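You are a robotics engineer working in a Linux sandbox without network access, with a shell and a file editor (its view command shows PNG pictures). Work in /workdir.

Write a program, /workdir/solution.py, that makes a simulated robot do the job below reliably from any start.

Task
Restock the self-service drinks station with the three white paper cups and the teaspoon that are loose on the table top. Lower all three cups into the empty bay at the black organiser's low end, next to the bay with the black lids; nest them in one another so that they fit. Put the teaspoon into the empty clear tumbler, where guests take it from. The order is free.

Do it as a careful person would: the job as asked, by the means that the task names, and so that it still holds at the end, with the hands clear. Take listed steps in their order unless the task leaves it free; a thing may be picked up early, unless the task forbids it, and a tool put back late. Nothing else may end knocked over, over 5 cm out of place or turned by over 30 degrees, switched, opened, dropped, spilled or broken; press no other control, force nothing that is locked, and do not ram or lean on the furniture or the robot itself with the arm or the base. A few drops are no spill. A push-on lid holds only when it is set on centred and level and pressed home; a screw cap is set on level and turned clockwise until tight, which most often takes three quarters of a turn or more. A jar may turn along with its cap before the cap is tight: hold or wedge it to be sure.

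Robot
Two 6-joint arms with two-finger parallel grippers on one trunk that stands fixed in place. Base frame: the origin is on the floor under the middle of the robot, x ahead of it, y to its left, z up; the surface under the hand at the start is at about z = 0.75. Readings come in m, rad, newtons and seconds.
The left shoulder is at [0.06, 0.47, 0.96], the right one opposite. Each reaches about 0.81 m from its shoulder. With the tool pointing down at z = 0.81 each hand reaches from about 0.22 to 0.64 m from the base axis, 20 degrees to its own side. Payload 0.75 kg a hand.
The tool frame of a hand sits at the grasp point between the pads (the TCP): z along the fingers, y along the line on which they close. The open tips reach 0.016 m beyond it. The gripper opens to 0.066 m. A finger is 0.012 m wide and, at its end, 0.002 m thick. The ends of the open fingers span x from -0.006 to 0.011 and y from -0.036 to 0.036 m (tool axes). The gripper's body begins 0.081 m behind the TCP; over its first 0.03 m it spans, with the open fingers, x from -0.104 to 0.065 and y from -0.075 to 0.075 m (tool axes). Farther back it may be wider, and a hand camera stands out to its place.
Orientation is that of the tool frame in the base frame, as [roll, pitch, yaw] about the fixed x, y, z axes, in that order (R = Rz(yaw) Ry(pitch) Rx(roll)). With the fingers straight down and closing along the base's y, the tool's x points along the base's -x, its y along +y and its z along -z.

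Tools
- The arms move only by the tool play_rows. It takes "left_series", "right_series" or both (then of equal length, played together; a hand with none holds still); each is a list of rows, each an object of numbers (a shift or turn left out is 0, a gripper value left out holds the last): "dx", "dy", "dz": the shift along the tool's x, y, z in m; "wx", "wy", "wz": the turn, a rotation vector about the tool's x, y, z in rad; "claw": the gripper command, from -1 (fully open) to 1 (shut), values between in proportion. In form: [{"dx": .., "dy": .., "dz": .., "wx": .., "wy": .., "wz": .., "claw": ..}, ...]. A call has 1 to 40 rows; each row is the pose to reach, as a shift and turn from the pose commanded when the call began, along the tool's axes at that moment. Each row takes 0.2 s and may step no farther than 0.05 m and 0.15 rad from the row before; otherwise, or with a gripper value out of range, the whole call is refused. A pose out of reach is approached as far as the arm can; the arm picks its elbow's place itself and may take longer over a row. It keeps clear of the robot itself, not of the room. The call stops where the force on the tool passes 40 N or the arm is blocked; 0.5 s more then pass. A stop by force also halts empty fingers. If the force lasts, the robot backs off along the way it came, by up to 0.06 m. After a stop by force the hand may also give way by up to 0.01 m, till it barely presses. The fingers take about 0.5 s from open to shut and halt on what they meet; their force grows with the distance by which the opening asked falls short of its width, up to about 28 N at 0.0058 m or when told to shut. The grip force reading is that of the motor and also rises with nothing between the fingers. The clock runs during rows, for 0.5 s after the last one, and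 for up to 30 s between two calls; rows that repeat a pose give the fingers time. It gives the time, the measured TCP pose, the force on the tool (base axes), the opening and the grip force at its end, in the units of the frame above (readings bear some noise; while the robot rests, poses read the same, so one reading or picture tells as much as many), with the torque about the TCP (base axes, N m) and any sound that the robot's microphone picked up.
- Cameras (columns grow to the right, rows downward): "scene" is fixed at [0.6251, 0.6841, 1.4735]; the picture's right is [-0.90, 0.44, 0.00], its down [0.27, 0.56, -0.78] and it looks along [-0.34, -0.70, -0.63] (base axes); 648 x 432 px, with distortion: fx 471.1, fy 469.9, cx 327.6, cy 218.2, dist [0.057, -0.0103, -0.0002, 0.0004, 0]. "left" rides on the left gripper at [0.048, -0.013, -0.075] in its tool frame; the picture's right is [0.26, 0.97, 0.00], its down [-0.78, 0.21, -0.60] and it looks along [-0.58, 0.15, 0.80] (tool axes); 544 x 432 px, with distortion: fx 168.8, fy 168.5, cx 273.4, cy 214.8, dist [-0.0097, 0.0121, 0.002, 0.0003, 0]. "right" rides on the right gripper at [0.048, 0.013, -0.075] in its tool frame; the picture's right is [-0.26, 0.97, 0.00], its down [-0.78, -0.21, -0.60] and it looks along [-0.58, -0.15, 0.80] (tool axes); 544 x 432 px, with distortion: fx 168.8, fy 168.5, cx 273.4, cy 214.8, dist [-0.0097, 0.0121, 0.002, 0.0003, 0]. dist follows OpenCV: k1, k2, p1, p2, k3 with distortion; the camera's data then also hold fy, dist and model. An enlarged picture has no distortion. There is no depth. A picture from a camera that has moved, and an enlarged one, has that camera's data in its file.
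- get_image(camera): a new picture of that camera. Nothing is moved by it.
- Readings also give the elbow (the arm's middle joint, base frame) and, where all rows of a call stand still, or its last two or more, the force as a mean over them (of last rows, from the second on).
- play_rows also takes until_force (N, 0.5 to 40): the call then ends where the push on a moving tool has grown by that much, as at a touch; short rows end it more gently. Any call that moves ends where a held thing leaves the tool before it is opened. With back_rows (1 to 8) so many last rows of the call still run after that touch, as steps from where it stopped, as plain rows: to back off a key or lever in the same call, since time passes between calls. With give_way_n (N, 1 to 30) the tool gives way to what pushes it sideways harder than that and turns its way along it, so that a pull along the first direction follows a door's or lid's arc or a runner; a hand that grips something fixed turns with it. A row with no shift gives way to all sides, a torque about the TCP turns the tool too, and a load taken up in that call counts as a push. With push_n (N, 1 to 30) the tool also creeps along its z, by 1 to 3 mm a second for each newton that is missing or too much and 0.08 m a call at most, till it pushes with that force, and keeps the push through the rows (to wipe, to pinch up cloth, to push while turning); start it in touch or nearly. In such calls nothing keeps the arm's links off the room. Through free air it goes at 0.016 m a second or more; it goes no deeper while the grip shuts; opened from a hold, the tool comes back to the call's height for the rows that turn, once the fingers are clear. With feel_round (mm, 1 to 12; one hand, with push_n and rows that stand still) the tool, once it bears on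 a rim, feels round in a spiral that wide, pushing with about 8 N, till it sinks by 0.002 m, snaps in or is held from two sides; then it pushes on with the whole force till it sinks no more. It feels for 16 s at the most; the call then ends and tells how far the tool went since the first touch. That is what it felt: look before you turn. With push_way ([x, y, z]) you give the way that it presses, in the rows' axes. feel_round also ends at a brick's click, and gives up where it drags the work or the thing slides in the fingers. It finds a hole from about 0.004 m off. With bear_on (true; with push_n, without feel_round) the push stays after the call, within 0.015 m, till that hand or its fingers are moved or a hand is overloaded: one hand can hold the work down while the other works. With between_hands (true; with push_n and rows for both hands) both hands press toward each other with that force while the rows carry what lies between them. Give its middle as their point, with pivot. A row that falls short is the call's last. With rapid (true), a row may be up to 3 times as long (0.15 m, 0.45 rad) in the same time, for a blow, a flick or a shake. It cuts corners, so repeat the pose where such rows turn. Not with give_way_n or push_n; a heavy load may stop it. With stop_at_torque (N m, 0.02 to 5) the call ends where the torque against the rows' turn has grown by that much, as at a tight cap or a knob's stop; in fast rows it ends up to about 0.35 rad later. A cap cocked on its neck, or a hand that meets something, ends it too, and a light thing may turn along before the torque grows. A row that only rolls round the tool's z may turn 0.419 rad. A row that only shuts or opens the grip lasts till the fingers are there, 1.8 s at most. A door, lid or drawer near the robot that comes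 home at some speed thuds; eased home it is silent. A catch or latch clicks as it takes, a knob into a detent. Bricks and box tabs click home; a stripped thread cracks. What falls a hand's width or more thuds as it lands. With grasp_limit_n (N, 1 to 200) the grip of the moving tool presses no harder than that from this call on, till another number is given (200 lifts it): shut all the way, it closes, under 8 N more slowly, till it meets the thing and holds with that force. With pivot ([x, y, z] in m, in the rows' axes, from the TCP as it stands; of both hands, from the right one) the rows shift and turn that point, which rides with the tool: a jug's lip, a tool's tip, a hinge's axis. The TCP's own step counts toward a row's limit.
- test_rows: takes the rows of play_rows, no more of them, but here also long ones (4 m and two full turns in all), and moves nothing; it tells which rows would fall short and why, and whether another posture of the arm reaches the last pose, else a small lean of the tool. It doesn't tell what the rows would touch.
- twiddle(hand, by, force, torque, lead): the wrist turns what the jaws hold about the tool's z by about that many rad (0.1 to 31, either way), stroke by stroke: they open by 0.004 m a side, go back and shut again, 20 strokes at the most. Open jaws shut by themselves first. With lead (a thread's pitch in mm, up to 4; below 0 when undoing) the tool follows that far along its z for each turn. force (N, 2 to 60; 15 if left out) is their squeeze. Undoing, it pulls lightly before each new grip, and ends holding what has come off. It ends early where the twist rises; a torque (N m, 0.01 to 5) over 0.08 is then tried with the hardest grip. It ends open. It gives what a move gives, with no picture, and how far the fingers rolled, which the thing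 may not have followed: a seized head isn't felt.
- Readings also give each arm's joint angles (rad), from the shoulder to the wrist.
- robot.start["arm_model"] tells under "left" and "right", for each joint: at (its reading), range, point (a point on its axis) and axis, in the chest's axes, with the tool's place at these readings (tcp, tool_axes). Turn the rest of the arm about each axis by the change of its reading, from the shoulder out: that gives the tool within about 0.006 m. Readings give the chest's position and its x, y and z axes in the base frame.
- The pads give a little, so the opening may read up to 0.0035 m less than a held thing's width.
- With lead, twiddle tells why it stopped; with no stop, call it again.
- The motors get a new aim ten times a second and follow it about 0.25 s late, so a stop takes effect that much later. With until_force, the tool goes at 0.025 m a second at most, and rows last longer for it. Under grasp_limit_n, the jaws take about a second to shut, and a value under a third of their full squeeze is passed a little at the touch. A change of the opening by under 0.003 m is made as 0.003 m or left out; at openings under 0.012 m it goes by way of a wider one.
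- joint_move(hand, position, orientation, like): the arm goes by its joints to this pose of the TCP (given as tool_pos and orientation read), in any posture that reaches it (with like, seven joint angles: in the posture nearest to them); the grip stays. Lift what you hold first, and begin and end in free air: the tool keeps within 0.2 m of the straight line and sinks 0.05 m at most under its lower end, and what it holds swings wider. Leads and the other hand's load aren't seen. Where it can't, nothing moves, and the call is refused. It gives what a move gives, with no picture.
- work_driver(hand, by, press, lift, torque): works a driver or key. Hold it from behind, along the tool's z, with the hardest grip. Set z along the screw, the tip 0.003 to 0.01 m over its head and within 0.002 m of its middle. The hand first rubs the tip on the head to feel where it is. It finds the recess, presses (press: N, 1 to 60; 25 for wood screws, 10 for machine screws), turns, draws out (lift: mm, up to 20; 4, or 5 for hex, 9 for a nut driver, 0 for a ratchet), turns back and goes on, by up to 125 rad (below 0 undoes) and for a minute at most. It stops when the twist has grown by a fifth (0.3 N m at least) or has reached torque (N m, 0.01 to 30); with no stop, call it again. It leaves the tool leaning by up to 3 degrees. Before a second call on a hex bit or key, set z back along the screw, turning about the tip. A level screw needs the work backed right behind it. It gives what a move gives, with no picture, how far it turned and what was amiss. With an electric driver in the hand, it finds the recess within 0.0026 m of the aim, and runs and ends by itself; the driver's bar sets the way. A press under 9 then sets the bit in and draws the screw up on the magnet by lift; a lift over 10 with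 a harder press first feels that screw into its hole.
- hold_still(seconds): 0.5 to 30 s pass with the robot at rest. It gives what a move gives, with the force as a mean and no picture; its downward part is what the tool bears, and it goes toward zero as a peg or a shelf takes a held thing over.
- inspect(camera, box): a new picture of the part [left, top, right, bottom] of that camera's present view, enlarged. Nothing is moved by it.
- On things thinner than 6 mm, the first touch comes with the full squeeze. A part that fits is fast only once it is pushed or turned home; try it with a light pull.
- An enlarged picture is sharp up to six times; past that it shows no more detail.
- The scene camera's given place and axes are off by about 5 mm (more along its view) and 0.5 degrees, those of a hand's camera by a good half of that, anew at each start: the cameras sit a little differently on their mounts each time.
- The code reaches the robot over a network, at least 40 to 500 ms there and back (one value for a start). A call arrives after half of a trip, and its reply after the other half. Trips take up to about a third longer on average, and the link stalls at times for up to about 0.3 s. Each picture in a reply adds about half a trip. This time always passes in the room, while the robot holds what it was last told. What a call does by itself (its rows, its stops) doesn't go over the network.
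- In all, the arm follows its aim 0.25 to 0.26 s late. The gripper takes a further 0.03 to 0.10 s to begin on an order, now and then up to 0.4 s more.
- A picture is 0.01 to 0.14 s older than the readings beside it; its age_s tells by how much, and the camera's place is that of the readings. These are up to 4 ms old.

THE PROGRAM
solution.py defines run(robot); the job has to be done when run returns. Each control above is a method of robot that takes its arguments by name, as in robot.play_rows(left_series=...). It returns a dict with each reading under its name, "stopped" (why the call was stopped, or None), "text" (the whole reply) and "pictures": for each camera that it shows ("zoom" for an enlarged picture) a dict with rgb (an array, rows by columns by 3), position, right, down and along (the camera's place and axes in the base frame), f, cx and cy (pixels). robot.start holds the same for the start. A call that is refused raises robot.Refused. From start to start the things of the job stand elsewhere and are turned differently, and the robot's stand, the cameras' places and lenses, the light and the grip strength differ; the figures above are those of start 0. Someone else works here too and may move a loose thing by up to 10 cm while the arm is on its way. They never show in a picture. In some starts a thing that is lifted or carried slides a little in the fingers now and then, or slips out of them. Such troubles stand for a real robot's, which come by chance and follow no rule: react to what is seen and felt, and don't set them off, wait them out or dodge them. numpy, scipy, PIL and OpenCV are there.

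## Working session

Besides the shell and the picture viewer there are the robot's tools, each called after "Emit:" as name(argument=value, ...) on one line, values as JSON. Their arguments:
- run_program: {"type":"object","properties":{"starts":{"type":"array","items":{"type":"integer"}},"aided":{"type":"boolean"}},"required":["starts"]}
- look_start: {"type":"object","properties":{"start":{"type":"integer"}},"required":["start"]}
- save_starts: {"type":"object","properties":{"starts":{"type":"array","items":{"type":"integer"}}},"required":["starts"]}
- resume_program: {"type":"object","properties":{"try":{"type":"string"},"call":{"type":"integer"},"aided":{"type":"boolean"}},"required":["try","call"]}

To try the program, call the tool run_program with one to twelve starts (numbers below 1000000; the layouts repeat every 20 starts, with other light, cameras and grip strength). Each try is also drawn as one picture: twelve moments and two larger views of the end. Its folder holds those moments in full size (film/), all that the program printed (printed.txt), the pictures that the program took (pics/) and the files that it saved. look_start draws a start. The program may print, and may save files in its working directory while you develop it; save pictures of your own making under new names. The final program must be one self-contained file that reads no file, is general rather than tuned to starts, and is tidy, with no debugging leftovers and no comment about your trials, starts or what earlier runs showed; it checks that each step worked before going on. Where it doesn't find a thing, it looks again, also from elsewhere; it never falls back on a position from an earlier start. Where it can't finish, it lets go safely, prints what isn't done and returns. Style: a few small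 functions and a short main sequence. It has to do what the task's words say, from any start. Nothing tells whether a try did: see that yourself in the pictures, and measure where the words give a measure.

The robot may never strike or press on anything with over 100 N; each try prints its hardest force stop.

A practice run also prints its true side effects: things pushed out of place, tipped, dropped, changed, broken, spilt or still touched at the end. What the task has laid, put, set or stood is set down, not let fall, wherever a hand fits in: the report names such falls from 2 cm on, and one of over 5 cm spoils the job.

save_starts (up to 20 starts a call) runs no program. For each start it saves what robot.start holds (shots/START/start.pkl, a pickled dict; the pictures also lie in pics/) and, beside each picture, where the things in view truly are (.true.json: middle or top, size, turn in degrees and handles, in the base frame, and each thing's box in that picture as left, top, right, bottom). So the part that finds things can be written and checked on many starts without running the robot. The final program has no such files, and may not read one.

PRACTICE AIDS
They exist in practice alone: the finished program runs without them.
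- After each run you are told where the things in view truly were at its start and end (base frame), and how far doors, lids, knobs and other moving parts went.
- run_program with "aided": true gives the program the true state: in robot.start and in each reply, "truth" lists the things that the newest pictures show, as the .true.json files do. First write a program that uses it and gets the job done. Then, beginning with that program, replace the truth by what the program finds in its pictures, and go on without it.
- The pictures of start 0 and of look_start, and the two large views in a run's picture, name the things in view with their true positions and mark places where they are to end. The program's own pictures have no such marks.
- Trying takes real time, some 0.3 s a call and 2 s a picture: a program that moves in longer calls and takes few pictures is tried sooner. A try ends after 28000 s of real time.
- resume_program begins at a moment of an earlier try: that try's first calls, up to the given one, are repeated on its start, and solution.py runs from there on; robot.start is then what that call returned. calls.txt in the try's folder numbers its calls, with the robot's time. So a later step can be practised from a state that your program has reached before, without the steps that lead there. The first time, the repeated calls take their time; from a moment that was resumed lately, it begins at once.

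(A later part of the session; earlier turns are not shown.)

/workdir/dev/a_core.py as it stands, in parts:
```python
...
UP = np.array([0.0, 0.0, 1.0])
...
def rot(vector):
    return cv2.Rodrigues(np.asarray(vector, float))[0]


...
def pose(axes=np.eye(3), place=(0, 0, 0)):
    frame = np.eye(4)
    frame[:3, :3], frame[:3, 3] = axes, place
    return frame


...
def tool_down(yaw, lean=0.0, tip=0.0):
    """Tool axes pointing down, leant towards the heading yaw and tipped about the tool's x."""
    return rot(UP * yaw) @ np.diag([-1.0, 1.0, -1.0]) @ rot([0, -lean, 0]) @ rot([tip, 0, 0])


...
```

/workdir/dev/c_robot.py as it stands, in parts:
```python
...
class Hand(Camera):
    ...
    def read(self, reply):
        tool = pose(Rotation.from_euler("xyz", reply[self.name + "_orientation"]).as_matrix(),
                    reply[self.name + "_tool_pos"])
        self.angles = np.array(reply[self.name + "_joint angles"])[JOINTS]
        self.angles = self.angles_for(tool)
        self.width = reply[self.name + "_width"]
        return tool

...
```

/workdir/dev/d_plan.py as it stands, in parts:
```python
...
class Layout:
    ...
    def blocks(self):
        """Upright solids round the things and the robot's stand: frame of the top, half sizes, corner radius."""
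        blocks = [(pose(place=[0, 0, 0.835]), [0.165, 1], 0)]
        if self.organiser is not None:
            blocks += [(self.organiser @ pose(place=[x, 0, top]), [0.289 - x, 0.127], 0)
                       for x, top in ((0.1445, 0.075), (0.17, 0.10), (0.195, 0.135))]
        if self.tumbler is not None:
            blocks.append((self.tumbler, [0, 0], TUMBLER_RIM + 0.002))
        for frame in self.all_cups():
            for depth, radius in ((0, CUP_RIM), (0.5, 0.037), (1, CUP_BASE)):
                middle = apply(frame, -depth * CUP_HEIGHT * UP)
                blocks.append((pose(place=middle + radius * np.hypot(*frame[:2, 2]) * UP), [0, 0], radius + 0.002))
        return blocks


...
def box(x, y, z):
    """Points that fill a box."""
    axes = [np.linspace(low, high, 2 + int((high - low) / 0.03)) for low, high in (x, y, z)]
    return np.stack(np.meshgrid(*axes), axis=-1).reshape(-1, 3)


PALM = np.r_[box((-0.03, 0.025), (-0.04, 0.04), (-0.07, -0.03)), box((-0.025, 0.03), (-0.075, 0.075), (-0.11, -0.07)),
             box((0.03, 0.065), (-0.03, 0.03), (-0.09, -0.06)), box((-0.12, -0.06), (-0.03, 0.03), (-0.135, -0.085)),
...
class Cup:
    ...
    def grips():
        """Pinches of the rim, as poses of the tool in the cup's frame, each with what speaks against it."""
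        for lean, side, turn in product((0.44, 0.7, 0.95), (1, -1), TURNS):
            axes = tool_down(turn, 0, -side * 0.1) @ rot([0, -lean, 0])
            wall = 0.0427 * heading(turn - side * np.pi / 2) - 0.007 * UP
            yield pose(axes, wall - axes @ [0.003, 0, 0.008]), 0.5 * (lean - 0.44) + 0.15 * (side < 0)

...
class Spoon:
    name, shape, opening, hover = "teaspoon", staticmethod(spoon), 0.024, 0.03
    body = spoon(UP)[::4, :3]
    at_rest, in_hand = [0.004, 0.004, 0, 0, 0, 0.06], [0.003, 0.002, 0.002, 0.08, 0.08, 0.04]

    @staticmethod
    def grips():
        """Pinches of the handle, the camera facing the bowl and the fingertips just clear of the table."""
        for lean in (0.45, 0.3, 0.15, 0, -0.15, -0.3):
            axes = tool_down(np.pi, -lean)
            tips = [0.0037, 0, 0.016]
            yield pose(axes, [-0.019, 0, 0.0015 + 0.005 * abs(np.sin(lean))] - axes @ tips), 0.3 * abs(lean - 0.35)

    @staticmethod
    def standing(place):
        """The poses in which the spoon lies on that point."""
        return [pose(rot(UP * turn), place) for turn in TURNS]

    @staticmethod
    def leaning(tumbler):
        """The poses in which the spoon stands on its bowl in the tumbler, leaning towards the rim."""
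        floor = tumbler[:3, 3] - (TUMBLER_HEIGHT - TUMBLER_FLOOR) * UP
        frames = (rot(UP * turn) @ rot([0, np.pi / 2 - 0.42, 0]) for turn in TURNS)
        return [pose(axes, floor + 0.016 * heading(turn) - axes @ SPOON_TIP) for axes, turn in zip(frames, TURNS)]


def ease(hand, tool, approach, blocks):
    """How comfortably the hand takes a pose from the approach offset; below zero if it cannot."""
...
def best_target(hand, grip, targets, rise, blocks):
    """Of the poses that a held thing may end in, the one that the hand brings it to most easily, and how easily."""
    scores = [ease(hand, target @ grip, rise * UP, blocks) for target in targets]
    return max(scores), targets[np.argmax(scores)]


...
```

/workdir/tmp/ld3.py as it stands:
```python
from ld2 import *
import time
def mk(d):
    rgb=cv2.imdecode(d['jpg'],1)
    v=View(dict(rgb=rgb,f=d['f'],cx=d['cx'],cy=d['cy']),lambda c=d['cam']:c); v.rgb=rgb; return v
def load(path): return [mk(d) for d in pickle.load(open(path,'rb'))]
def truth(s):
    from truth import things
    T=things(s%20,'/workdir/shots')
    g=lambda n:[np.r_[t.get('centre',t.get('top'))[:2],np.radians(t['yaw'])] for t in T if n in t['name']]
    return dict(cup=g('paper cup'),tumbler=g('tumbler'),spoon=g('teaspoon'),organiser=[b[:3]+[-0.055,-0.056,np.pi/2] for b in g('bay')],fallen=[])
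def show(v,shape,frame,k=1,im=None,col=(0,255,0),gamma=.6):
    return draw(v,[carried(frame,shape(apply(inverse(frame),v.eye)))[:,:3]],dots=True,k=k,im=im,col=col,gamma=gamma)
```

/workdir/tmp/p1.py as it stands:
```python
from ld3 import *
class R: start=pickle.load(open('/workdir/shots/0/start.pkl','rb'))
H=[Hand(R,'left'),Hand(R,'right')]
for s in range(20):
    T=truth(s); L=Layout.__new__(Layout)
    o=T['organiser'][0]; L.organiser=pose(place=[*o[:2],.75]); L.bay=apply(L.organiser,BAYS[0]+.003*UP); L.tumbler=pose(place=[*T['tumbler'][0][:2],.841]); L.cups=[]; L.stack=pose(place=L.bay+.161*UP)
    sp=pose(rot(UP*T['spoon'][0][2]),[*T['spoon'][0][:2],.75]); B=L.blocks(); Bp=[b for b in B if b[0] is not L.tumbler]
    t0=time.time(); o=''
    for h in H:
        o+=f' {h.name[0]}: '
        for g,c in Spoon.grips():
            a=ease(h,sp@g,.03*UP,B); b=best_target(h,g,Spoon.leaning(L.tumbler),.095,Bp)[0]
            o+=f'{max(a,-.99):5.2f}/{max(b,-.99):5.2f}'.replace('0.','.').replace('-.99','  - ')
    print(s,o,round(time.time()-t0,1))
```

```bash
cd /workdir && python - <<'EOF'
s=open('dev/d_plan.py').read()
s=s.replace('(pose(place=[0, 0, 0.835]), [0.165, 1], 0)','(pose(place=[0, 0, 0.832]), [0.183, 1], 0)')
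s=s.replace('''PALM = np.r_[box((-0.03, 0.025), (-0.04, 0.04), (-0.07, -0.03)), box((-0.025, 0.03), (-0.075, 0.075), (-0.11, -0.07)),''',
'''PALM = np.r_[box((-0.03, 0.022), (-0.035, 0.035), (-0.08, -0.03)), box((-0.022, 0.025), (-0.075, 0.075), (-0.11, -0.08)),''')
s=s.replace('''        for lean in (0.45, 0.3, 0.15, 0, -0.15, -0.3):
            axes = tool_down(np.pi, -lean)
            tips = [0.0037, 0, 0.016]
            yield pose(axes, [-0.019, 0, 0.0015 + 0.005 * abs(np.sin(lean))] - axes @ tips), 0.3 * abs(lean - 0.35)
''','''        for lean, tip in product((0.45, 0.3, 0.15, 0, -0.15, -0.3), (0, -0.2, 0.2)):
            axes = tool_down(np.pi, 0, tip) @ rot([0, lean, 0])
            place = [-0.019, 0, 0.0015 + 0.005 * abs(lean) + 0.01 * abs(tip)]
            yield pose(axes, place - axes @ [0.0037, 0, 0.016]), 0.25 * abs(lean - 0.35) + 0.8 * abs(tip)
''')
s=s.replace('staticmethod(spoon), 0.024, 0.03','staticmethod(spoon), 0.02, 0.03')
open('dev/d_plan.py','w').write(s)
s=open('tmp/p1.py').read()
a=s.index("        for g,c in Spoon")
s=s[:a]+'''        R=[]
        for k,(g,c) in enumerate(Spoon.grips()):
            a=ease(h,sp@g,.03*UP,B)
            if a>-9: b=best_target(h,g,Spoon.leaning(L.tumbler),.095,Bp)[0]; R.append((min(a,b+.1)-c,a,b,(0.45, 0.3, 0.15, 0, -0.15, -0.3)[k//3],(0,-.2,.2)[k%3]))
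        o+=f'{len(R)} {np.array(max(R)) if R else ""}'
    print(s,o,round(time.time()-t0,1))
'''
open('tmp/p1.py','w').write(s)
EOF
cd tmp && python p1.py
```

```text
0  l: 6 [ -inf  0.23  -inf -0.3   0.2 ] r: 15 [ 0.19  0.31  0.28 -0.15  0.  ] 2.9
1  l: 4 [ -inf  0.18  -inf -0.3   0.  ] r: 3 [-0.01  0.07  0.15  0.    0.  ] 0.7
2  l: 1 [-inf -0.1 -inf -0.3 -0.2] r: 2 [-0.03  0.25  0.28 -0.15 -0.2 ] 0.5
3  l: 6 [-inf 0.15 -inf 0.45 0.2 ] r: 17 [0.35 0.37 0.26 0.3  0.  ] 2.5
4  l: 12 [ -inf  0.25  -inf  0.   -0.2 ] r: 6 [0.13 0.15 0.36 0.45 0.  ] 1.7
5  l: 6 [-inf  0.2 -inf -0.3 -0.2] r: 18 [0.33 0.36 0.27 0.45 0.  ] 2.5
6  l: 18 [0.07 0.31 0.02 0.15 0.  ] r: 1 [-0.33 -0.01  0.18 -0.3   0.2 ] 1.7
7  l: 18 [0.07 0.42 0.02 0.15 0.  ] r: 0  1.2
8  l: 5 [ -inf  0.39  -inf -0.15  0.  ] r: 5 [ 0.03  0.19  0.05 -0.15  0.  ] 0.9
9  l: 5 [-inf 0.17 -inf 0.45 0.2 ] r: 15 [0.32 0.41 0.23 0.3  0.  ] 2.3
10  l: 0  r: 13 [0.25 0.39 0.2  0.15 0.  ] 1.7
11  l: 0  r: 12 [0.25 0.34 0.3  0.   0.  ] 1.9
12  l: 7 [-inf 0.43 -inf 0.   0.  ] r: 4 [0.05 0.22 0.34 0.3  0.2 ] 1.1
13  l: 5 [-inf 0.05 -inf 0.15 0.2 ] r: 18 [0.34 0.39 0.32 0.15 0.  ] 3.4
14  l: 2 [ -inf -0.04  -inf -0.15 -0.2 ] r: 2 [-0.08  0.21  0.24 -0.15 -0.2 ] 0.5
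15  l: 5 [-0.2  -0.05 -0.17 -0.15  0.  ] r: 2 [-0.14  0.02  0.16 -0.3   0.  ] 0.8
16  l: 3 [-inf 0.   -inf 0.45 0.2 ] r: 18 [0.22 0.23 0.2  0.3  0.  ] 2.2
17  l: 11 [-0.02  0.03 -0.    0.15  0.  ] r: 15 [0.19 0.28 0.27 0.   0.  ] 3.2
18  l: 15 [-inf 0.3  -inf 0.45 0.  ] r: 10 [0.03 0.05 0.34 0.3  0.  ] 2.9
19  l: 17 [ -inf  0.36  -inf  0.15 -0.2 ] r: 10 [0.07 0.15 0.15 0.   0.  ] 2.2
```

```bash
cd /workdir; ls -la . dev tmp runs | head -120; cat dev/a_core.py
```

```text
.:
total 64
drwxr-xr-x  8 agent agent  4096 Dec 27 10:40 .
drwxr-xr-x 22 root  root   4096 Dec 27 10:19 ..
drwxr-xr-x  2 agent agent  4096 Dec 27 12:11 dev
drwxr-xr-x  2 agent agent  4096 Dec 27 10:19 pics
drwxr-xr-x 20 agent agent  4096 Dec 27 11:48 runs
drwxr-xr-x 22 agent agent  4096 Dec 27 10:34 shots
-rw-r--r--  1 agent agent 32513 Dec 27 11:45 solution.py
drwxr-xr-x  3 agent agent  4096 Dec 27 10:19 start0
drwxr-xr-x  3 agent agent  4096 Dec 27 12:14 tmp

dev:
total 80
drwxr-xr-x 2 agent agent  4096 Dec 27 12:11 .
drwxr-xr-x 8 agent agent  4096 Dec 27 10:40 ..
-rw-r--r-- 1 agent agent 10496 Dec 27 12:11 a_core.py
-rw-r--r-- 1 agent agent  7105 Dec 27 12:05 b_fit.py
-rw-r--r-- 1 agent agent  3122 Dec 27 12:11 b_shapes.py
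-rw-r--r-- 1 agent agent 11451 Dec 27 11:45 c_robot.py
-rw-r--r-- 1 agent agent  8531 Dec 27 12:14 d_plan.py
-rw-r--r-- 1 agent agent  2248 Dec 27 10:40 exp1.py
-rw-r--r-- 1 agent agent  1958 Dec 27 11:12 exp2.py
-rw-r--r-- 1 agent agent  5054 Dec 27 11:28 exp3.py
-rw-r--r-- 1 agent agent  1008 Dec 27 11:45 exp4.py
-rw-r--r-- 1 agent agent  3991 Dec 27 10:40 lib0.py

runs:
total 80
drwxr-xr-x 20 agent agent 4096 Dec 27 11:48 .
drwxr-xr-x  8 agent agent 4096 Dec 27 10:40 ..
drwxr-xr-x  4 agent agent 4096 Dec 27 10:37 002_start0
drwxr-xr-x  4 agent agent 4096 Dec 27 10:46 003_start0
drwxr-xr-x  4 agent agent 4096 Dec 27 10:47 003_start5
drwxr-xr-x  4 agent agent 4096 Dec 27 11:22 004_start1
drwxr-xr-x  4 agent agent 4096 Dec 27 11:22 004_start3
drwxr-xr-x  4 agent agent 4096 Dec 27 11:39 005_start0
drwxr-xr-x  4 agent agent 4096 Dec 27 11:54 006_start0
drwxr-xr-x  4 agent agent 4096 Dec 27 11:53 006_start11
drwxr-xr-x  4 agent agent 4096 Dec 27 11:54 006_start12
drwxr-xr-x  4 agent agent 4096 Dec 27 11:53 006_start14
drwxr-xr-x  4 agent agent 4096 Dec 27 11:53 006_start15
drwxr-xr-x  4 agent agent 4096 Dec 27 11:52 006_start18
drwxr-xr-x  4 agent agent 4096 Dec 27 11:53 006_start19
drwxr-xr-x  4 agent agent 4096 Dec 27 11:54 006_start2
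drwxr-xr-x  4 agent agent 4096 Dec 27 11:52 006_start4
drwxr-xr-x  4 agent agent 4096 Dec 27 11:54 006_start6
drwxr-xr-x  4 agent agent 4096 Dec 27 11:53 006_start7
drwxr-xr-x  4 agent agent 4096 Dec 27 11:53 006_start9

tmp:
total 12828
drwxr-xr-x 3 agent agent    4096 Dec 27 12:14 .
drwxr-xr-x 8 agent agent    4096 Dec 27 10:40 ..
-rw-r--r-- 1 agent agent 3603979 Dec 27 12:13 a.png
-rw-r--r-- 1 agent agent     498 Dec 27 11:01 cal0.pkl
-rw-r--r-- 1 agent agent     498 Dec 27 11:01 cal5.pkl
drwxr-xr-x 2 agent agent    4096 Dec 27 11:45 dev_v1
-rw-r--r-- 1 agent agent     836 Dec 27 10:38 e1.py
-rw-r--r-- 1 agent agent    1282 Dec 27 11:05 e10.py
-rw-r--r-- 1 agent agent    1496 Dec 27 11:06 e11.py
-rw-r--r-- 1 agent agent    1365 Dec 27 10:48 e2.py
-rw-r--r-- 1 agent agent    2928 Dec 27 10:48 e3.py
-rw-r--r-- 1 agent agent    1425 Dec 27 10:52 e4.py
-rw-r--r-- 1 agent agent    2766 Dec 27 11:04 e5.py
-rw-r--r-- 1 agent agent     239 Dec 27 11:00 e6.py
-rw-r--r-- 1 agent agent     384 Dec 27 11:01 e7.py
-rw-r--r-- 1 agent agent     601 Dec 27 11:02 e8.py
-rw-r--r-- 1 agent agent    1158 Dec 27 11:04 e9.py
-rw-r--r-- 1 agent agent     312 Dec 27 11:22 f1.py
-rw-r--r-- 1 agent agent     384 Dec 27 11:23 f2.py
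-rw-r--r-- 1 agent agent     352 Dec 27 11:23 f3.py
-rw-r--r-- 1 agent agent    1871 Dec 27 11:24 f4.py
-rw-r--r-- 1 agent agent     425 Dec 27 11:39 f5.py
-rw-r--r-- 1 agent agent    1357 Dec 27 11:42 f6.py
-rw-r--r-- 1 agent agent    1425 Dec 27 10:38 geo.py
-rw-r--r-- 1 agent agent    1268 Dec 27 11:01 ld.py
-rw-r--r-- 1 agent agent    1563 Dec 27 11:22 ld2.py
-rw-r--r-- 1 agent agent     751 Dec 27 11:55 ld3.py
-rw-r--r-- 1 agent agent 2439820 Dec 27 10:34 m0.png
-rw-r--r-- 1 agent agent 2367910 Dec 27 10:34 m1.png
-rw-r--r-- 1 agent agent 2250549 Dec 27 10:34 m2.png
-rw-r--r-- 1 agent agent  788725 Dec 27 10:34 m3.png
-rw-r--r-- 1 agent agent    4434 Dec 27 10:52 o0
-rw-r--r-- 1 agent agent    4453 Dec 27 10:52 o5
-rw-r--r-- 1 agent agent    4480 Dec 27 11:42 oldfit.py
-rw-r--r-- 1 agent agent  719961 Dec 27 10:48 ortho0.png
-rw-r--r-- 1 agent agent  732798 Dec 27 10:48 ortho5.png
-rw-r--r-- 1 agent agent     929 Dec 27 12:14 p1.py
-rw-r--r-- 1 agent agent   23678 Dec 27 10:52 reg0.pkl
-rw-r--r-- 1 agent agent   23678 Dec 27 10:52 reg5.pkl
-rw-r--r-- 1 agent agent     899 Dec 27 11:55 s1.py
-rw-r--r-- 1 agent agent     706 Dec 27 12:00 s2.py
-rw-r--r-- 1 agent agent    1188 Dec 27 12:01 s3.py
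-rw-r--r-- 1 agent agent     742 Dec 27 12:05 s4.py
-rw-r--r-- 1 agent agent    1080 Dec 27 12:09 s5.py
-rw-r--r-- 1 agent agent     741 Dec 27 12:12 s6.py
-rw-r--r-- 1 agent agent     659 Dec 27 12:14 s7.py
-rw-r--r-- 1 agent agent     624 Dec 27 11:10 t1.py
-rw-r--r-- 1 agent agent    1045 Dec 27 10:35 truth.py
from copy import copy
from functools import cached_property
from itertools import product

import cv2
import numpy as np
from scipy.ndimage import gaussian_filter1d
from scipy.optimize import least_squares
from scipy.spatial.transform import Rotation

TABLE = 0.75
UP = np.array([0.0, 0.0, 1.0])
WORK_AREA = ((0.15, 0.90), (-0.44, 0.56))
JOINTS = [0, 1, 3, 4, 5, 6]
HAND_VIEW = (90, 0, 454, 289)
CALIBRATION_POSES = [  # x, y, z, roll, lean, tip of the left hand; mirrored for the right one
    (0.36, 0.28, 1.04, 0.0, -0.4, 0.0), (0.36, 0.18, 1.02, 1.6, -0.4, 0.0), (0.36, 0.12, 1.02, 0.3, -0.1, 0.45),
    (0.30, 0.05, 0.99, -0.6, 0.25, 0.0), (0.32, 0.10, 1.00, -2.3, -0.3, 0.0), (0.48, 0.20, 1.00, -1.2, 0.0, -0.3),
    (0.34, 0.22, 1.08, -0.8, -0.3, 0.0)]
SURVEY_POSES = [(0.30, 0.28, 1.07, -0.1), (0.42, 0.26, 1.07, 0.0), (0.50, 0.20, 1.07, 0.3), (0.34, 0.08, 1.05, 0.0)]


class Trouble(Exception):
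    """A step did not work out."""


# ---------------------------------------------------------------- geometry

def unit(v):
    v = np.asarray(v, float)
    return v / np.linalg.norm(v, axis=-1, keepdims=True)


def rot(vector):
    return cv2.Rodrigues(np.asarray(vector, float))[0]


def rotvec(matrix):
    return Rotation.from_matrix(matrix[:3, :3]).as_rotvec()


def pose(axes=np.eye(3), place=(0, 0, 0)):
    frame = np.eye(4)
    frame[:3, :3], frame[:3, 3] = axes, place
    return frame


def inverse(frame):
    return pose(frame[:3, :3].T, -frame[:3, :3].T @ frame[:3, 3])


def apply(frame, points):
    return np.asarray(points) @ frame[:3, :3].T + frame[:3, 3]


def shifted(frame, by):
    return pose(frame[:3, :3], frame[:3, 3] + by)


def nudged(frame, change):
    """The frame shifted by change[:3] and turned about its own origin by change[3:]."""
    return pose(rot(change[3:]) @ frame[:3, :3], frame[:3, 3] + change[:3])


def difference(start, goal):
    """The change that nudges start onto goal."""
    return np.r_[goal[:3, 3] - start[:3, 3], rotvec(goal[:3, :3] @ start[:3, :3].T)]


def angle_about(axis, start, goal):
    """The turn about the axis that brings one direction nearest to another."""
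    return np.arctan2(axis @ np.cross(start, goal), start @ goal - (axis @ start) * (axis @ goal))


def heading(angle):
    return np.array([np.cos(angle), np.sin(angle), 0.0])


def tool_down(yaw, lean=0.0, tip=0.0):
    """Tool axes pointing down, leant towards the heading yaw and tipped about the tool's x."""
    return rot(UP * yaw) @ np.diag([-1.0, 1.0, -1.0]) @ rot([0, -lean, 0]) @ rot([tip, 0, 0])


def circle(radius, count=25, height=0.0):
    angles = np.linspace(0, 2 * np.pi, count)
    return np.c_[radius * np.cos(angles), radius * np.sin(angles), np.full(count, height)]


# ---------------------------------------------------------------- pictures

class Grid:
    """A level raster over the work area; rows run along x, columns along y."""

    def __init__(self, height, cell):
        self.cell, self.origin = cell, np.array([WORK_AREA[0][0], WORK_AREA[1][0], height])
        self.x, self.y = (np.arange(*span, cell) for span in WORK_AREA)

    def point(self, row, column):
        return self.origin + self.cell * np.stack([row, column, 0 * row], axis=-1)


class View:
    """A picture and the camera that took it; locate() gives its place by the latest calibration."""

    def __init__(self, picture, locate):
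        self.locate, self.size = locate, np.array(picture["rgb"].shape[1::-1])
        self.lens = np.array([[picture["f"], 0, picture["cx"]], [0, picture["f"], picture["cy"]], [0, 0, 1]])
        self.grey = np.sqrt(picture["rgb"].astype(np.float32) @ np.float32([0.2, 0.35, 0.45]) + 10)

    @property
    def eye(self):
        return self.locate()[:3, 3]

    @cached_property
    def slopes(self):
        """The brightness gradient, in units of its noise."""
        smooth = cv2.GaussianBlur(self.grey, (0, 0), 0.9)
        gradient = np.dstack([cv2.Sobel(smooth, -1, 1, 0), cv2.Sobel(smooth, -1, 0, 1)])
        return gradient / max(np.median(np.linalg.norm(gradient, axis=2)), 0.05)

    def project(self, points):
        """Pixels of the points; those behind the camera land far outside the picture."""
        rays = apply(inverse(self.locate()), points) @ self.lens.T
        return np.where(rays[:, 2:] > 0.005, rays[:, :2] / np.maximum(rays[:, 2:], 0.005), -1e4)

    def shows(self, pixels, margin=1):
        return ((pixels >= margin) & (pixels <= self.size - 1 - margin)).all(axis=-1)

    def from_above(self, grid):
        """The picture redrawn on the grid, and where that is valid and not too oblique."""
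        camera, eye = self.locate(), self.eye
        plane = np.c_[[0, grid.cell, 0], [grid.cell, 0, 0], grid.origin - eye]
        drawn = cv2.warpPerspective(self.grey, self.lens @ camera[:3, :3].T @ plane, (len(grid.y), len(grid.x)),
                                    flags=cv2.INTER_LINEAR | cv2.WARP_INVERSE_MAP, borderValue=-1e4)
        near = np.hypot(grid.x[:, None] - eye[0], grid.y - eye[1]) < 2 * (eye[2] - grid.origin[2])
        return np.maximum(drawn, 3), cv2.erode(((drawn > 0) & near).astype(np.uint8), np.ones((9, 9)))


def camera_pose(picture):
    axes = np.array([picture["right"], picture["down"], picture["along"]], float).T
    return pose(Rotation.from_matrix(axes).as_matrix(), picture["position"])


def on_table(camera, rays):
    """Where rays, given in the camera's axes, meet the table."""
    rays = rays @ camera[:3, :3].T
    return camera[:3, 3] + rays * ((TABLE - camera[2, 3]) / rays[:, 2])[:, None]


def texture(view, grid):
    """The fine pattern of the table top, whatever the light; zero where the view has none."""
    grey, valid = view.from_above(grid)
    sharp, soft = (cv2.GaussianBlur(np.log(grey), (0, 0), blur / grid.cell) for blur in (0.0015, 0.006))
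    return np.tanh((sharp - soft) / 0.015) * valid


def merged(layers):
    """The mean of layers that are zero where they have no data."""
    return np.sum(layers, axis=0) / np.maximum(np.count_nonzero(layers, axis=0), 1).astype(np.float32)


def peak_offset(before, at, after):
    return 0.5 * (before - after) / np.minimum(before + after - 2 * at, -1e-9)


def match_texture(seen, reference, grid, reach):
    """Pairs of grid points at which patches of the two patterns agree, outliers dropped."""
    half, reach = round(0.02 / grid.cell), round(reach / grid.cell)
    padded, pairs = np.pad(reference, reach), []
    for i in range(half, seen.shape[0] - half, half):
        for j in range(half, seen.shape[1] - half, half):
            patch = seen[i - half:i + half + 1, j - half:j + half + 1]
            if (patch == 0).mean() > 0.05:
                continue
            window = padded[i - half:i + half + 1 + 2 * reach, j - half:j + half + 1 + 2 * reach]
            fit = cv2.matchTemplate(window, patch, cv2.TM_CCOEFF_NORMED)
            a, b = np.unravel_index(fit.argmax(), fit.shape)
            if fit[a, b] > 0.5 and 0 < a < 2 * reach and 0 < b < 2 * reach:
                pairs.append([i, j, i + a - reach + peak_offset(*fit[a - 1:a + 2, b]),
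                              j + b - reach + peak_offset(*fit[a, b - 1:b + 2])])
    pairs = np.array(pairs, float).reshape(-1, 4)
    keep = np.zeros(len(pairs), bool)
    if len(pairs) >= 15:
        keep = cv2.findHomography(pairs[:, :2], pairs[:, 2:], cv2.RANSAC, 1.2, maxIters=5000)[1].ravel() > 0
    pairs = pairs[keep] if keep.sum() >= 15 else pairs[:0]
    return grid.point(*pairs[:, :2].T), grid.point(*pairs[:, 2:].T)


# ---------------------------------------------------------------- kinematics

class Chain:
    """The joints of one arm as the robot describes them."""

    def __init__(self, model, chest):
        self.zero, self.limits = np.array(model["at"])[JOINTS], np.array(model["range"])[JOINTS]
        self.points, self.axes = np.array(model["point"])[JOINTS] + chest, unit(np.array(model["axis"])[JOINTS])
        axes = Rotation.from_matrix(np.array(model["tool_axes"]).T).as_matrix()
        self.tool = pose(axes, np.array(model["tcp"]) + chest)

    def links(self, angles):
        """The tool's pose, and a point on each joint's axis and that axis."""
        frame, points, axes = np.eye(4), [], []
        for point, axis, turn in zip(self.points, self.axes, angles - self.zero):
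            points.append(apply(frame, point))
            axes.append(frame[:3, :3] @ axis)
            turned = rot(axis * turn)
            frame = frame @ pose(turned, point - turned @ point)
        return frame @ self.tool, np.array(points), np.array(axes)

    def forward(self, angles):
        return self.links(angles)[0]

    def solve(self, goal, angles):
        """The joint angles next to the given ones that put the tool at the goal, or None."""
        for _ in range(30):
            tool, points, axes = self.links(angles)
            error = difference(tool, goal)
            if np.abs(error).max() < 2e-5:
                return angles
            jacobian = np.c_[np.cross(axes, tool[:3, 3] - points), axes].T
            step = np.linalg.solve(jacobian.T @ jacobian + 1e-6 * np.eye(6), jacobian.T @ error)
            angles = angles + step * min(1, 0.5 / np.abs(step).max())
        return None

    def rough_solution(self, goal):
        """Joint angles for the goal in closed form, elbow up and wrist bent forward; None if out of reach."""
        shoulder, elbow, wrist = self.points[[1, 2, 4]]
        target = apply(goal @ inverse(self.tool), wrist) - shoulder
        upper, lower, far = map(np.linalg.norm, (elbow - shoulder, wrist - elbow, target))
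        if far > upper + lower:
            return None
        bend = np.arccos((far ** 2 - upper ** 2 - lower ** 2) / (2 * upper * lower))
        turns = np.zeros(6)
        turns[2] = bend - angle_about(self.axes[2], elbow - shoulder, wrist - elbow)
        turns[0] = angle_about(self.axes[0], wrist - shoulder, target)
        _, points, axes = self.links(self.zero + turns)
        turns[1] = angle_about(axes[1], points[4] - shoulder, target)
        _, _, axes = self.links(self.zero + turns)
        last = goal[:3, :3] @ self.tool[:3, :3].T @ self.axes[5]
        turns[3] = angle_about(axes[3], axes[5], last)
        _, _, axes = self.links(self.zero + turns)
        turns[4] = angle_about(axes[4], axes[5], last)
        tool, _, axes = self.links(self.zero + turns)
        turns[5] = angle_about(axes[5], tool[:3, 0], goal[:3, 0])
        return (self.zero + turns + np.pi) % (2 * np.pi) - np.pi
```

```bash
cd /workdir; cat dev/b_fit.py dev/b_shapes.py
```

```text
# ---------------------------------------------------------------- finding outlines in pictures
#
# A shape is a function of the eye's place in the thing's own frame. It gives the outline seen from there,
# as rows of: point, direction, half width (of a band; 0 for an edge), shade (1 light band, -1 dark, 0 either).

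STEP = 0.0002


def wire(path, half_width=0.0, shade=0, gap=0.004):
    """Outline rows along a broken line."""
    rows = []
    for start, end in zip(np.array(path[:-1], float), np.array(path[1:], float)):
        count = max(1, round(np.linalg.norm(end - start) / gap))
        rows += [[*(start + (i + 0.5) / count * (end - start)), *unit(end - start), half_width, shade]
                 for i in range(count)]
    return np.array(rows)


def carried(frame, outline):
    return np.c_[apply(frame, outline[:, :3]), outline[:, 3:6] @ frame[:3, :3].T, outline[:, 6:]]


def edge_table(view, shape, frame, reach):
    """Which points of the outline are in view; for those, how well an edge fits at each step across the
    outline, and how a shift and turn of the thing move them across it."""
    outline = carried(frame, shape(apply(inverse(frame), view.eye)))
    seen = view.shows(view.project(outline[:, :3]), 3)
    points, along, half_width, shade = np.split(outline[seen], [3, 6, 7], axis=1)
    pixels = view.project(points)
    jacobian = np.stack([view.project(points + 1e-4 * axis) - pixels for axis in np.eye(3)], axis=-1) / 1e-4
    tangent = unit(np.einsum("nij,nj->ni", jacobian, along))
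    normal = tangent[:, ::-1] * [1, -1]
    across = np.einsum("ni,nij->nj", normal, jacobian)
    scale = np.linalg.norm(across, axis=1, keepdims=True)
    steps = np.arange(-round(reach / STEP), round(reach / STEP) + 1) * STEP
    table = np.zeros((len(points), len(steps)))
    for side in (-1, 1) if seen.any() else ():
        places = pixels[:, None] + ((steps + side * half_width) * scale)[..., None] * normal[:, None]
        gradient = cv2.remap(view.slopes, places.astype(np.float32), None, cv2.INTER_CUBIC)
        rise = -side * np.einsum("nmi,ni->nm", gradient, normal)
        stray = np.abs(np.einsum("nmi,ni->nm", gradient, tangent))
        table += 0.5 * np.log1p(np.maximum(np.abs(rise) * np.where(rise * shade < 0, 0.4, 1) - stray, 0) / 2)
    across = across / scale @ frame[:3, :3]
    return seen, table, np.c_[across, np.cross(apply(inverse(frame), points), across)]


def best_change(table, slope, spread):
    """The shift and turn that put most of the outline on edges, by a narrowing random search."""
    random = np.random.default_rng(0)
    mean, scatter = np.zeros(6), np.eye(6)
    rows, last = np.arange(len(table)), table.shape[1] - 1
    for _ in range(6 + 2 * np.count_nonzero(spread)):
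        trials = random.multivariate_normal(mean, scatter, 400)
        places = (trials * spread) @ slope.T / STEP + last / 2
        soft = gaussian_filter1d(table, max(0.12 * places.std(axis=0).mean(), 0.5), axis=1, mode="nearest")
        low = np.clip(places.astype(int), 0, last - 1)
        part = np.clip(places - low, 0, 1)
        score = (soft[rows, low] * (1 - part) + soft[rows, low + 1] * part).sum(axis=1)
        best = trials[np.argsort(score - 0.2 * (trials ** 2).sum(axis=1))[-30:]]
        mean, scatter = best.mean(axis=0), 0.15 * scatter + np.cov(best.T)
    return mean * spread


def fit(views, shape, frame, spread, reach=0.012):
    """The pose near the frame at which the shape fits the pictures best. The spread tells how far it may
    shift along and turn about its own axes."""
    for share in (1, 0.3) if views else ():
        _, table, slope = map(np.concatenate, zip(*(edge_table(view, shape, frame, share * reach) for view in views)))
        if len(table) >= 12:
            frame = frame @ nudged(np.eye(4), best_change(table, slope, share * np.array(spread)))
    return frame


def support(views, shape, frame):
    """The share of the outline that lies on clear edges, for each viewpoint, best first."""
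    hits = {}
    for view in views:
        seen, table, _ = edge_table(view, shape, frame, 0.0014)
        seen[seen] = table[:, 1:-1].max(axis=1) > np.maximum(table[:, [0, -1]].max(axis=1), 0.8)
        hits[tuple(view.eye)] = hits.get(tuple(view.eye), False) | seen
    return np.array(sorted([hit.mean() for hit in hits.values()] + [0, 0, 0], reverse=True))


def edge_maps(views, height, cell, directions):
    """How clearly the views together show an edge of each direction at each cell of a level plane."""
    grid, field, count = Grid(height, cell / 2), 0, 0
    for view in views:
        grey, valid = view.from_above(grid)
        grey = cv2.GaussianBlur(grey, (0, 0), 0.8)
        gradient = cv2.Sobel(grey, -1, 0, 1) + 1j * cv2.Sobel(grey, -1, 1, 0)
        field, count = field - valid * gradient ** 2 / (np.abs(gradient) ** 2 + 0.5), count + valid
    field = field / np.sqrt(count + np.float32(1))
    real, imaginary = (cv2.GaussianBlur(part, (0, 0), 1.5)[::2, ::2] for part in (field.real, field.imag))
    return [np.maximum(real * float(np.cos(angle)) + imaginary * float(np.sin(angle)), 0)
            for angle in np.arange(directions) * 2 * np.pi / directions]


def search(views, shape, height, turns, cell, count):
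    """Level poses at that height, anywhere in the work area, at which the shape may be; likeliest first."""
    outline, directions = shape(UP), 12
    outline = outline[np.abs(outline[:, 5]) < 0.5]
    layers = np.round(outline[:, 2] / (2 * cell)).astype(int)
    pad = int(np.linalg.norm(outline[:, :2], axis=1).max() / cell) + 2
    maps = {layer: np.pad(edge_maps(views, height + 2 * cell * layer, cell, directions),
                          [(0, 0), (pad, pad), (pad, pad)]) for layer in set(layers)}
    rows, columns = np.array(maps[layers[0]].shape[1:]) - 2 * pad
    best, best_yaw = np.zeros((2, rows, columns))
    for yaw in np.arange(turns) * 2 * np.pi / turns:
        turned, score = carried(pose(rot(UP * yaw)), outline), np.zeros((rows, columns), np.float32)
        ways = np.round(np.arctan2(turned[:, 4], turned[:, 3]) / np.pi * directions).astype(int) % directions
        for layer, way, (i, j) in zip(layers, ways, np.round(turned[:, :2] / cell).astype(int) + pad):
            score += maps[layer][way, i:i + rows, j:j + columns]
        best_yaw[score > best], best = yaw, np.maximum(score, best)
    peaks = np.argwhere(best == cv2.dilate(best, np.ones((9, 9))))
    peaks = peaks[np.argsort(-best[tuple(peaks.T)])[:count]]
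    return [pose(rot(UP * best_yaw[i, j]), Grid(height, cell).point(i, j)) for i, j in peaks]


def find(views, shape, heights, turns=1, cell=0.002, count=5, lift=0.0):
    """Likely poses of a level thing, each with its support from the three best viewpoints; best first."""
    spread = [cell, cell, lift, 0, 0, np.pi / turns if turns > 1 else 0]
    frames = [fit(views, shape, frame, spread) for height in heights
              for frame in search(views, shape, height, turns, cell, count)]
    return sorted(((support(views, shape, frame)[:3].mean(), frame) for frame in frames), key=lambda found: -found[0])


# ---------------------------------------------------------------- the shapes of the things

CUP_RIM, CUP_BASE, CUP_HEIGHT, NEST_STEP = 0.0435, 0.0288, 0.129, 0.016
CUP_TAPER = (CUP_RIM + 0.0005 - CUP_BASE) / CUP_HEIGHT
CUP_ON_SIDE = pose(rot([0, np.pi / 2 - 0.125, 0]), [0, 0, 0.0445])
TUMBLER_RIM, TUMBLER_HEIGHT, TUMBLER_FLOOR = 0.039, 0.091, 0.010
BAYS, BAY_FLOOR = np.array([[0.055, 0.056, 0.0], [0.055, -0.070, 0.0]]), 0.003
SPOON_TIP = np.array([0.069, 0.0, 0.010])


def ring(radius, half_width, shade):
    """The shape of a round rim about the origin."""
    outline = wire(circle(radius, 73), half_width, shade, gap=1)
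    return lambda eye: outline


cup_rim, tumbler_rim, lid_rim = ring(CUP_RIM, 0.0012, 1), ring(TUMBLER_RIM, 0.0011, -1), ring(0.0475, 0, 0)


def cup(eye):
    """A cup with its origin in the middle of its rim: the rim and, seen from outside, the sides and the foot."""
    top = CUP_BASE + CUP_TAPER * CUP_HEIGHT
    cosine = (top + CUP_TAPER * eye[2]) / max(np.hypot(eye[0], eye[1]), 1e-6)
    if abs(cosine) > 0.95:
        return cup_rim(eye)
    angles = np.arctan2(eye[1], eye[0]) + np.linspace(-1, 1, 17) * np.arccos(cosine)
    foot = [CUP_BASE * heading(angle) - CUP_HEIGHT * UP for angle in angles]
    first, last = ((top - 0.01 * CUP_TAPER) * heading(angle) - 0.01 * UP for angle in angles[[0, -1]])
    return np.r_[cup_rim(eye), wire([first, *foot, last], gap=0.006)]


def fallen_cup(eye):
    """A cup on its side, with the origin on the table under its mouth and x out of the mouth."""
    return carried(CUP_ON_SIDE, cup(apply(inverse(CUP_ON_SIDE), eye)))


def spoon_outline():
    """The teaspoon as it lies, with the origin on the table under its middle and x towards the bowl."""
    handle = np.array([[-0.070, 0.0025, 0.0025], [-0.066, 0.0046, 0.0020], [-0.060, 0.0046, 0.0012],
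                       [-0.050, 0.0045, 0.0017], [-0.035, 0.0039, 0.0038], [-0.020, 0.0033, 0.0070],
                       [0.000, 0.0026, 0.0106], [0.018, 0.0021, 0.0142]])
    bowl = [[0.047 + 0.0223 * np.cos(a), 0.0145 * np.sin(a), 0.010] for a in np.linspace(-2.75, 2.75, 29)]
    return np.r_[wire([*handle[::-1], *handle * [1, -1, 1]]), wire(bowl)]


def organiser_outline():
    """The organiser's upper edge, with the origin on the table under the middle of its low end."""
    side = np.array([[0.0, 0.1265, 0.0513], [0.179, 0.1265, 0.133], [0.289, 0.1265, 0.1337]])
    return np.r_[wire([*side, *side[::-1] * [1, -1, 1]], gap=0.01),
                 wire([[0, 0.1265, 0.0545], [0, -0.1265, 0.0545]], gap=0.01)]


def finger_outline():
    """The edges of the open fingers that the hand's own camera sees, in the tool's frame."""
    inner = np.array([[-0.0139, 0.0364, -0.019], [-0.0012, 0.033, 0.016], [0.0085, 0.033, 0.016]])
    outer = np.array([[0.0085, 0.0341, 0.016], [0.0153, 0.0498, -0.019]])
    return np.concatenate([wire(edge * [1, side, 1], gap=0.002) for edge in (inner, outer) for side in (-1, 1)])


def fixed(outline):
    return lambda eye: outline


spoon, organiser, fingers = fixed(spoon_outline()), fixed(organiser_outline()), fixed(finger_outline())
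```

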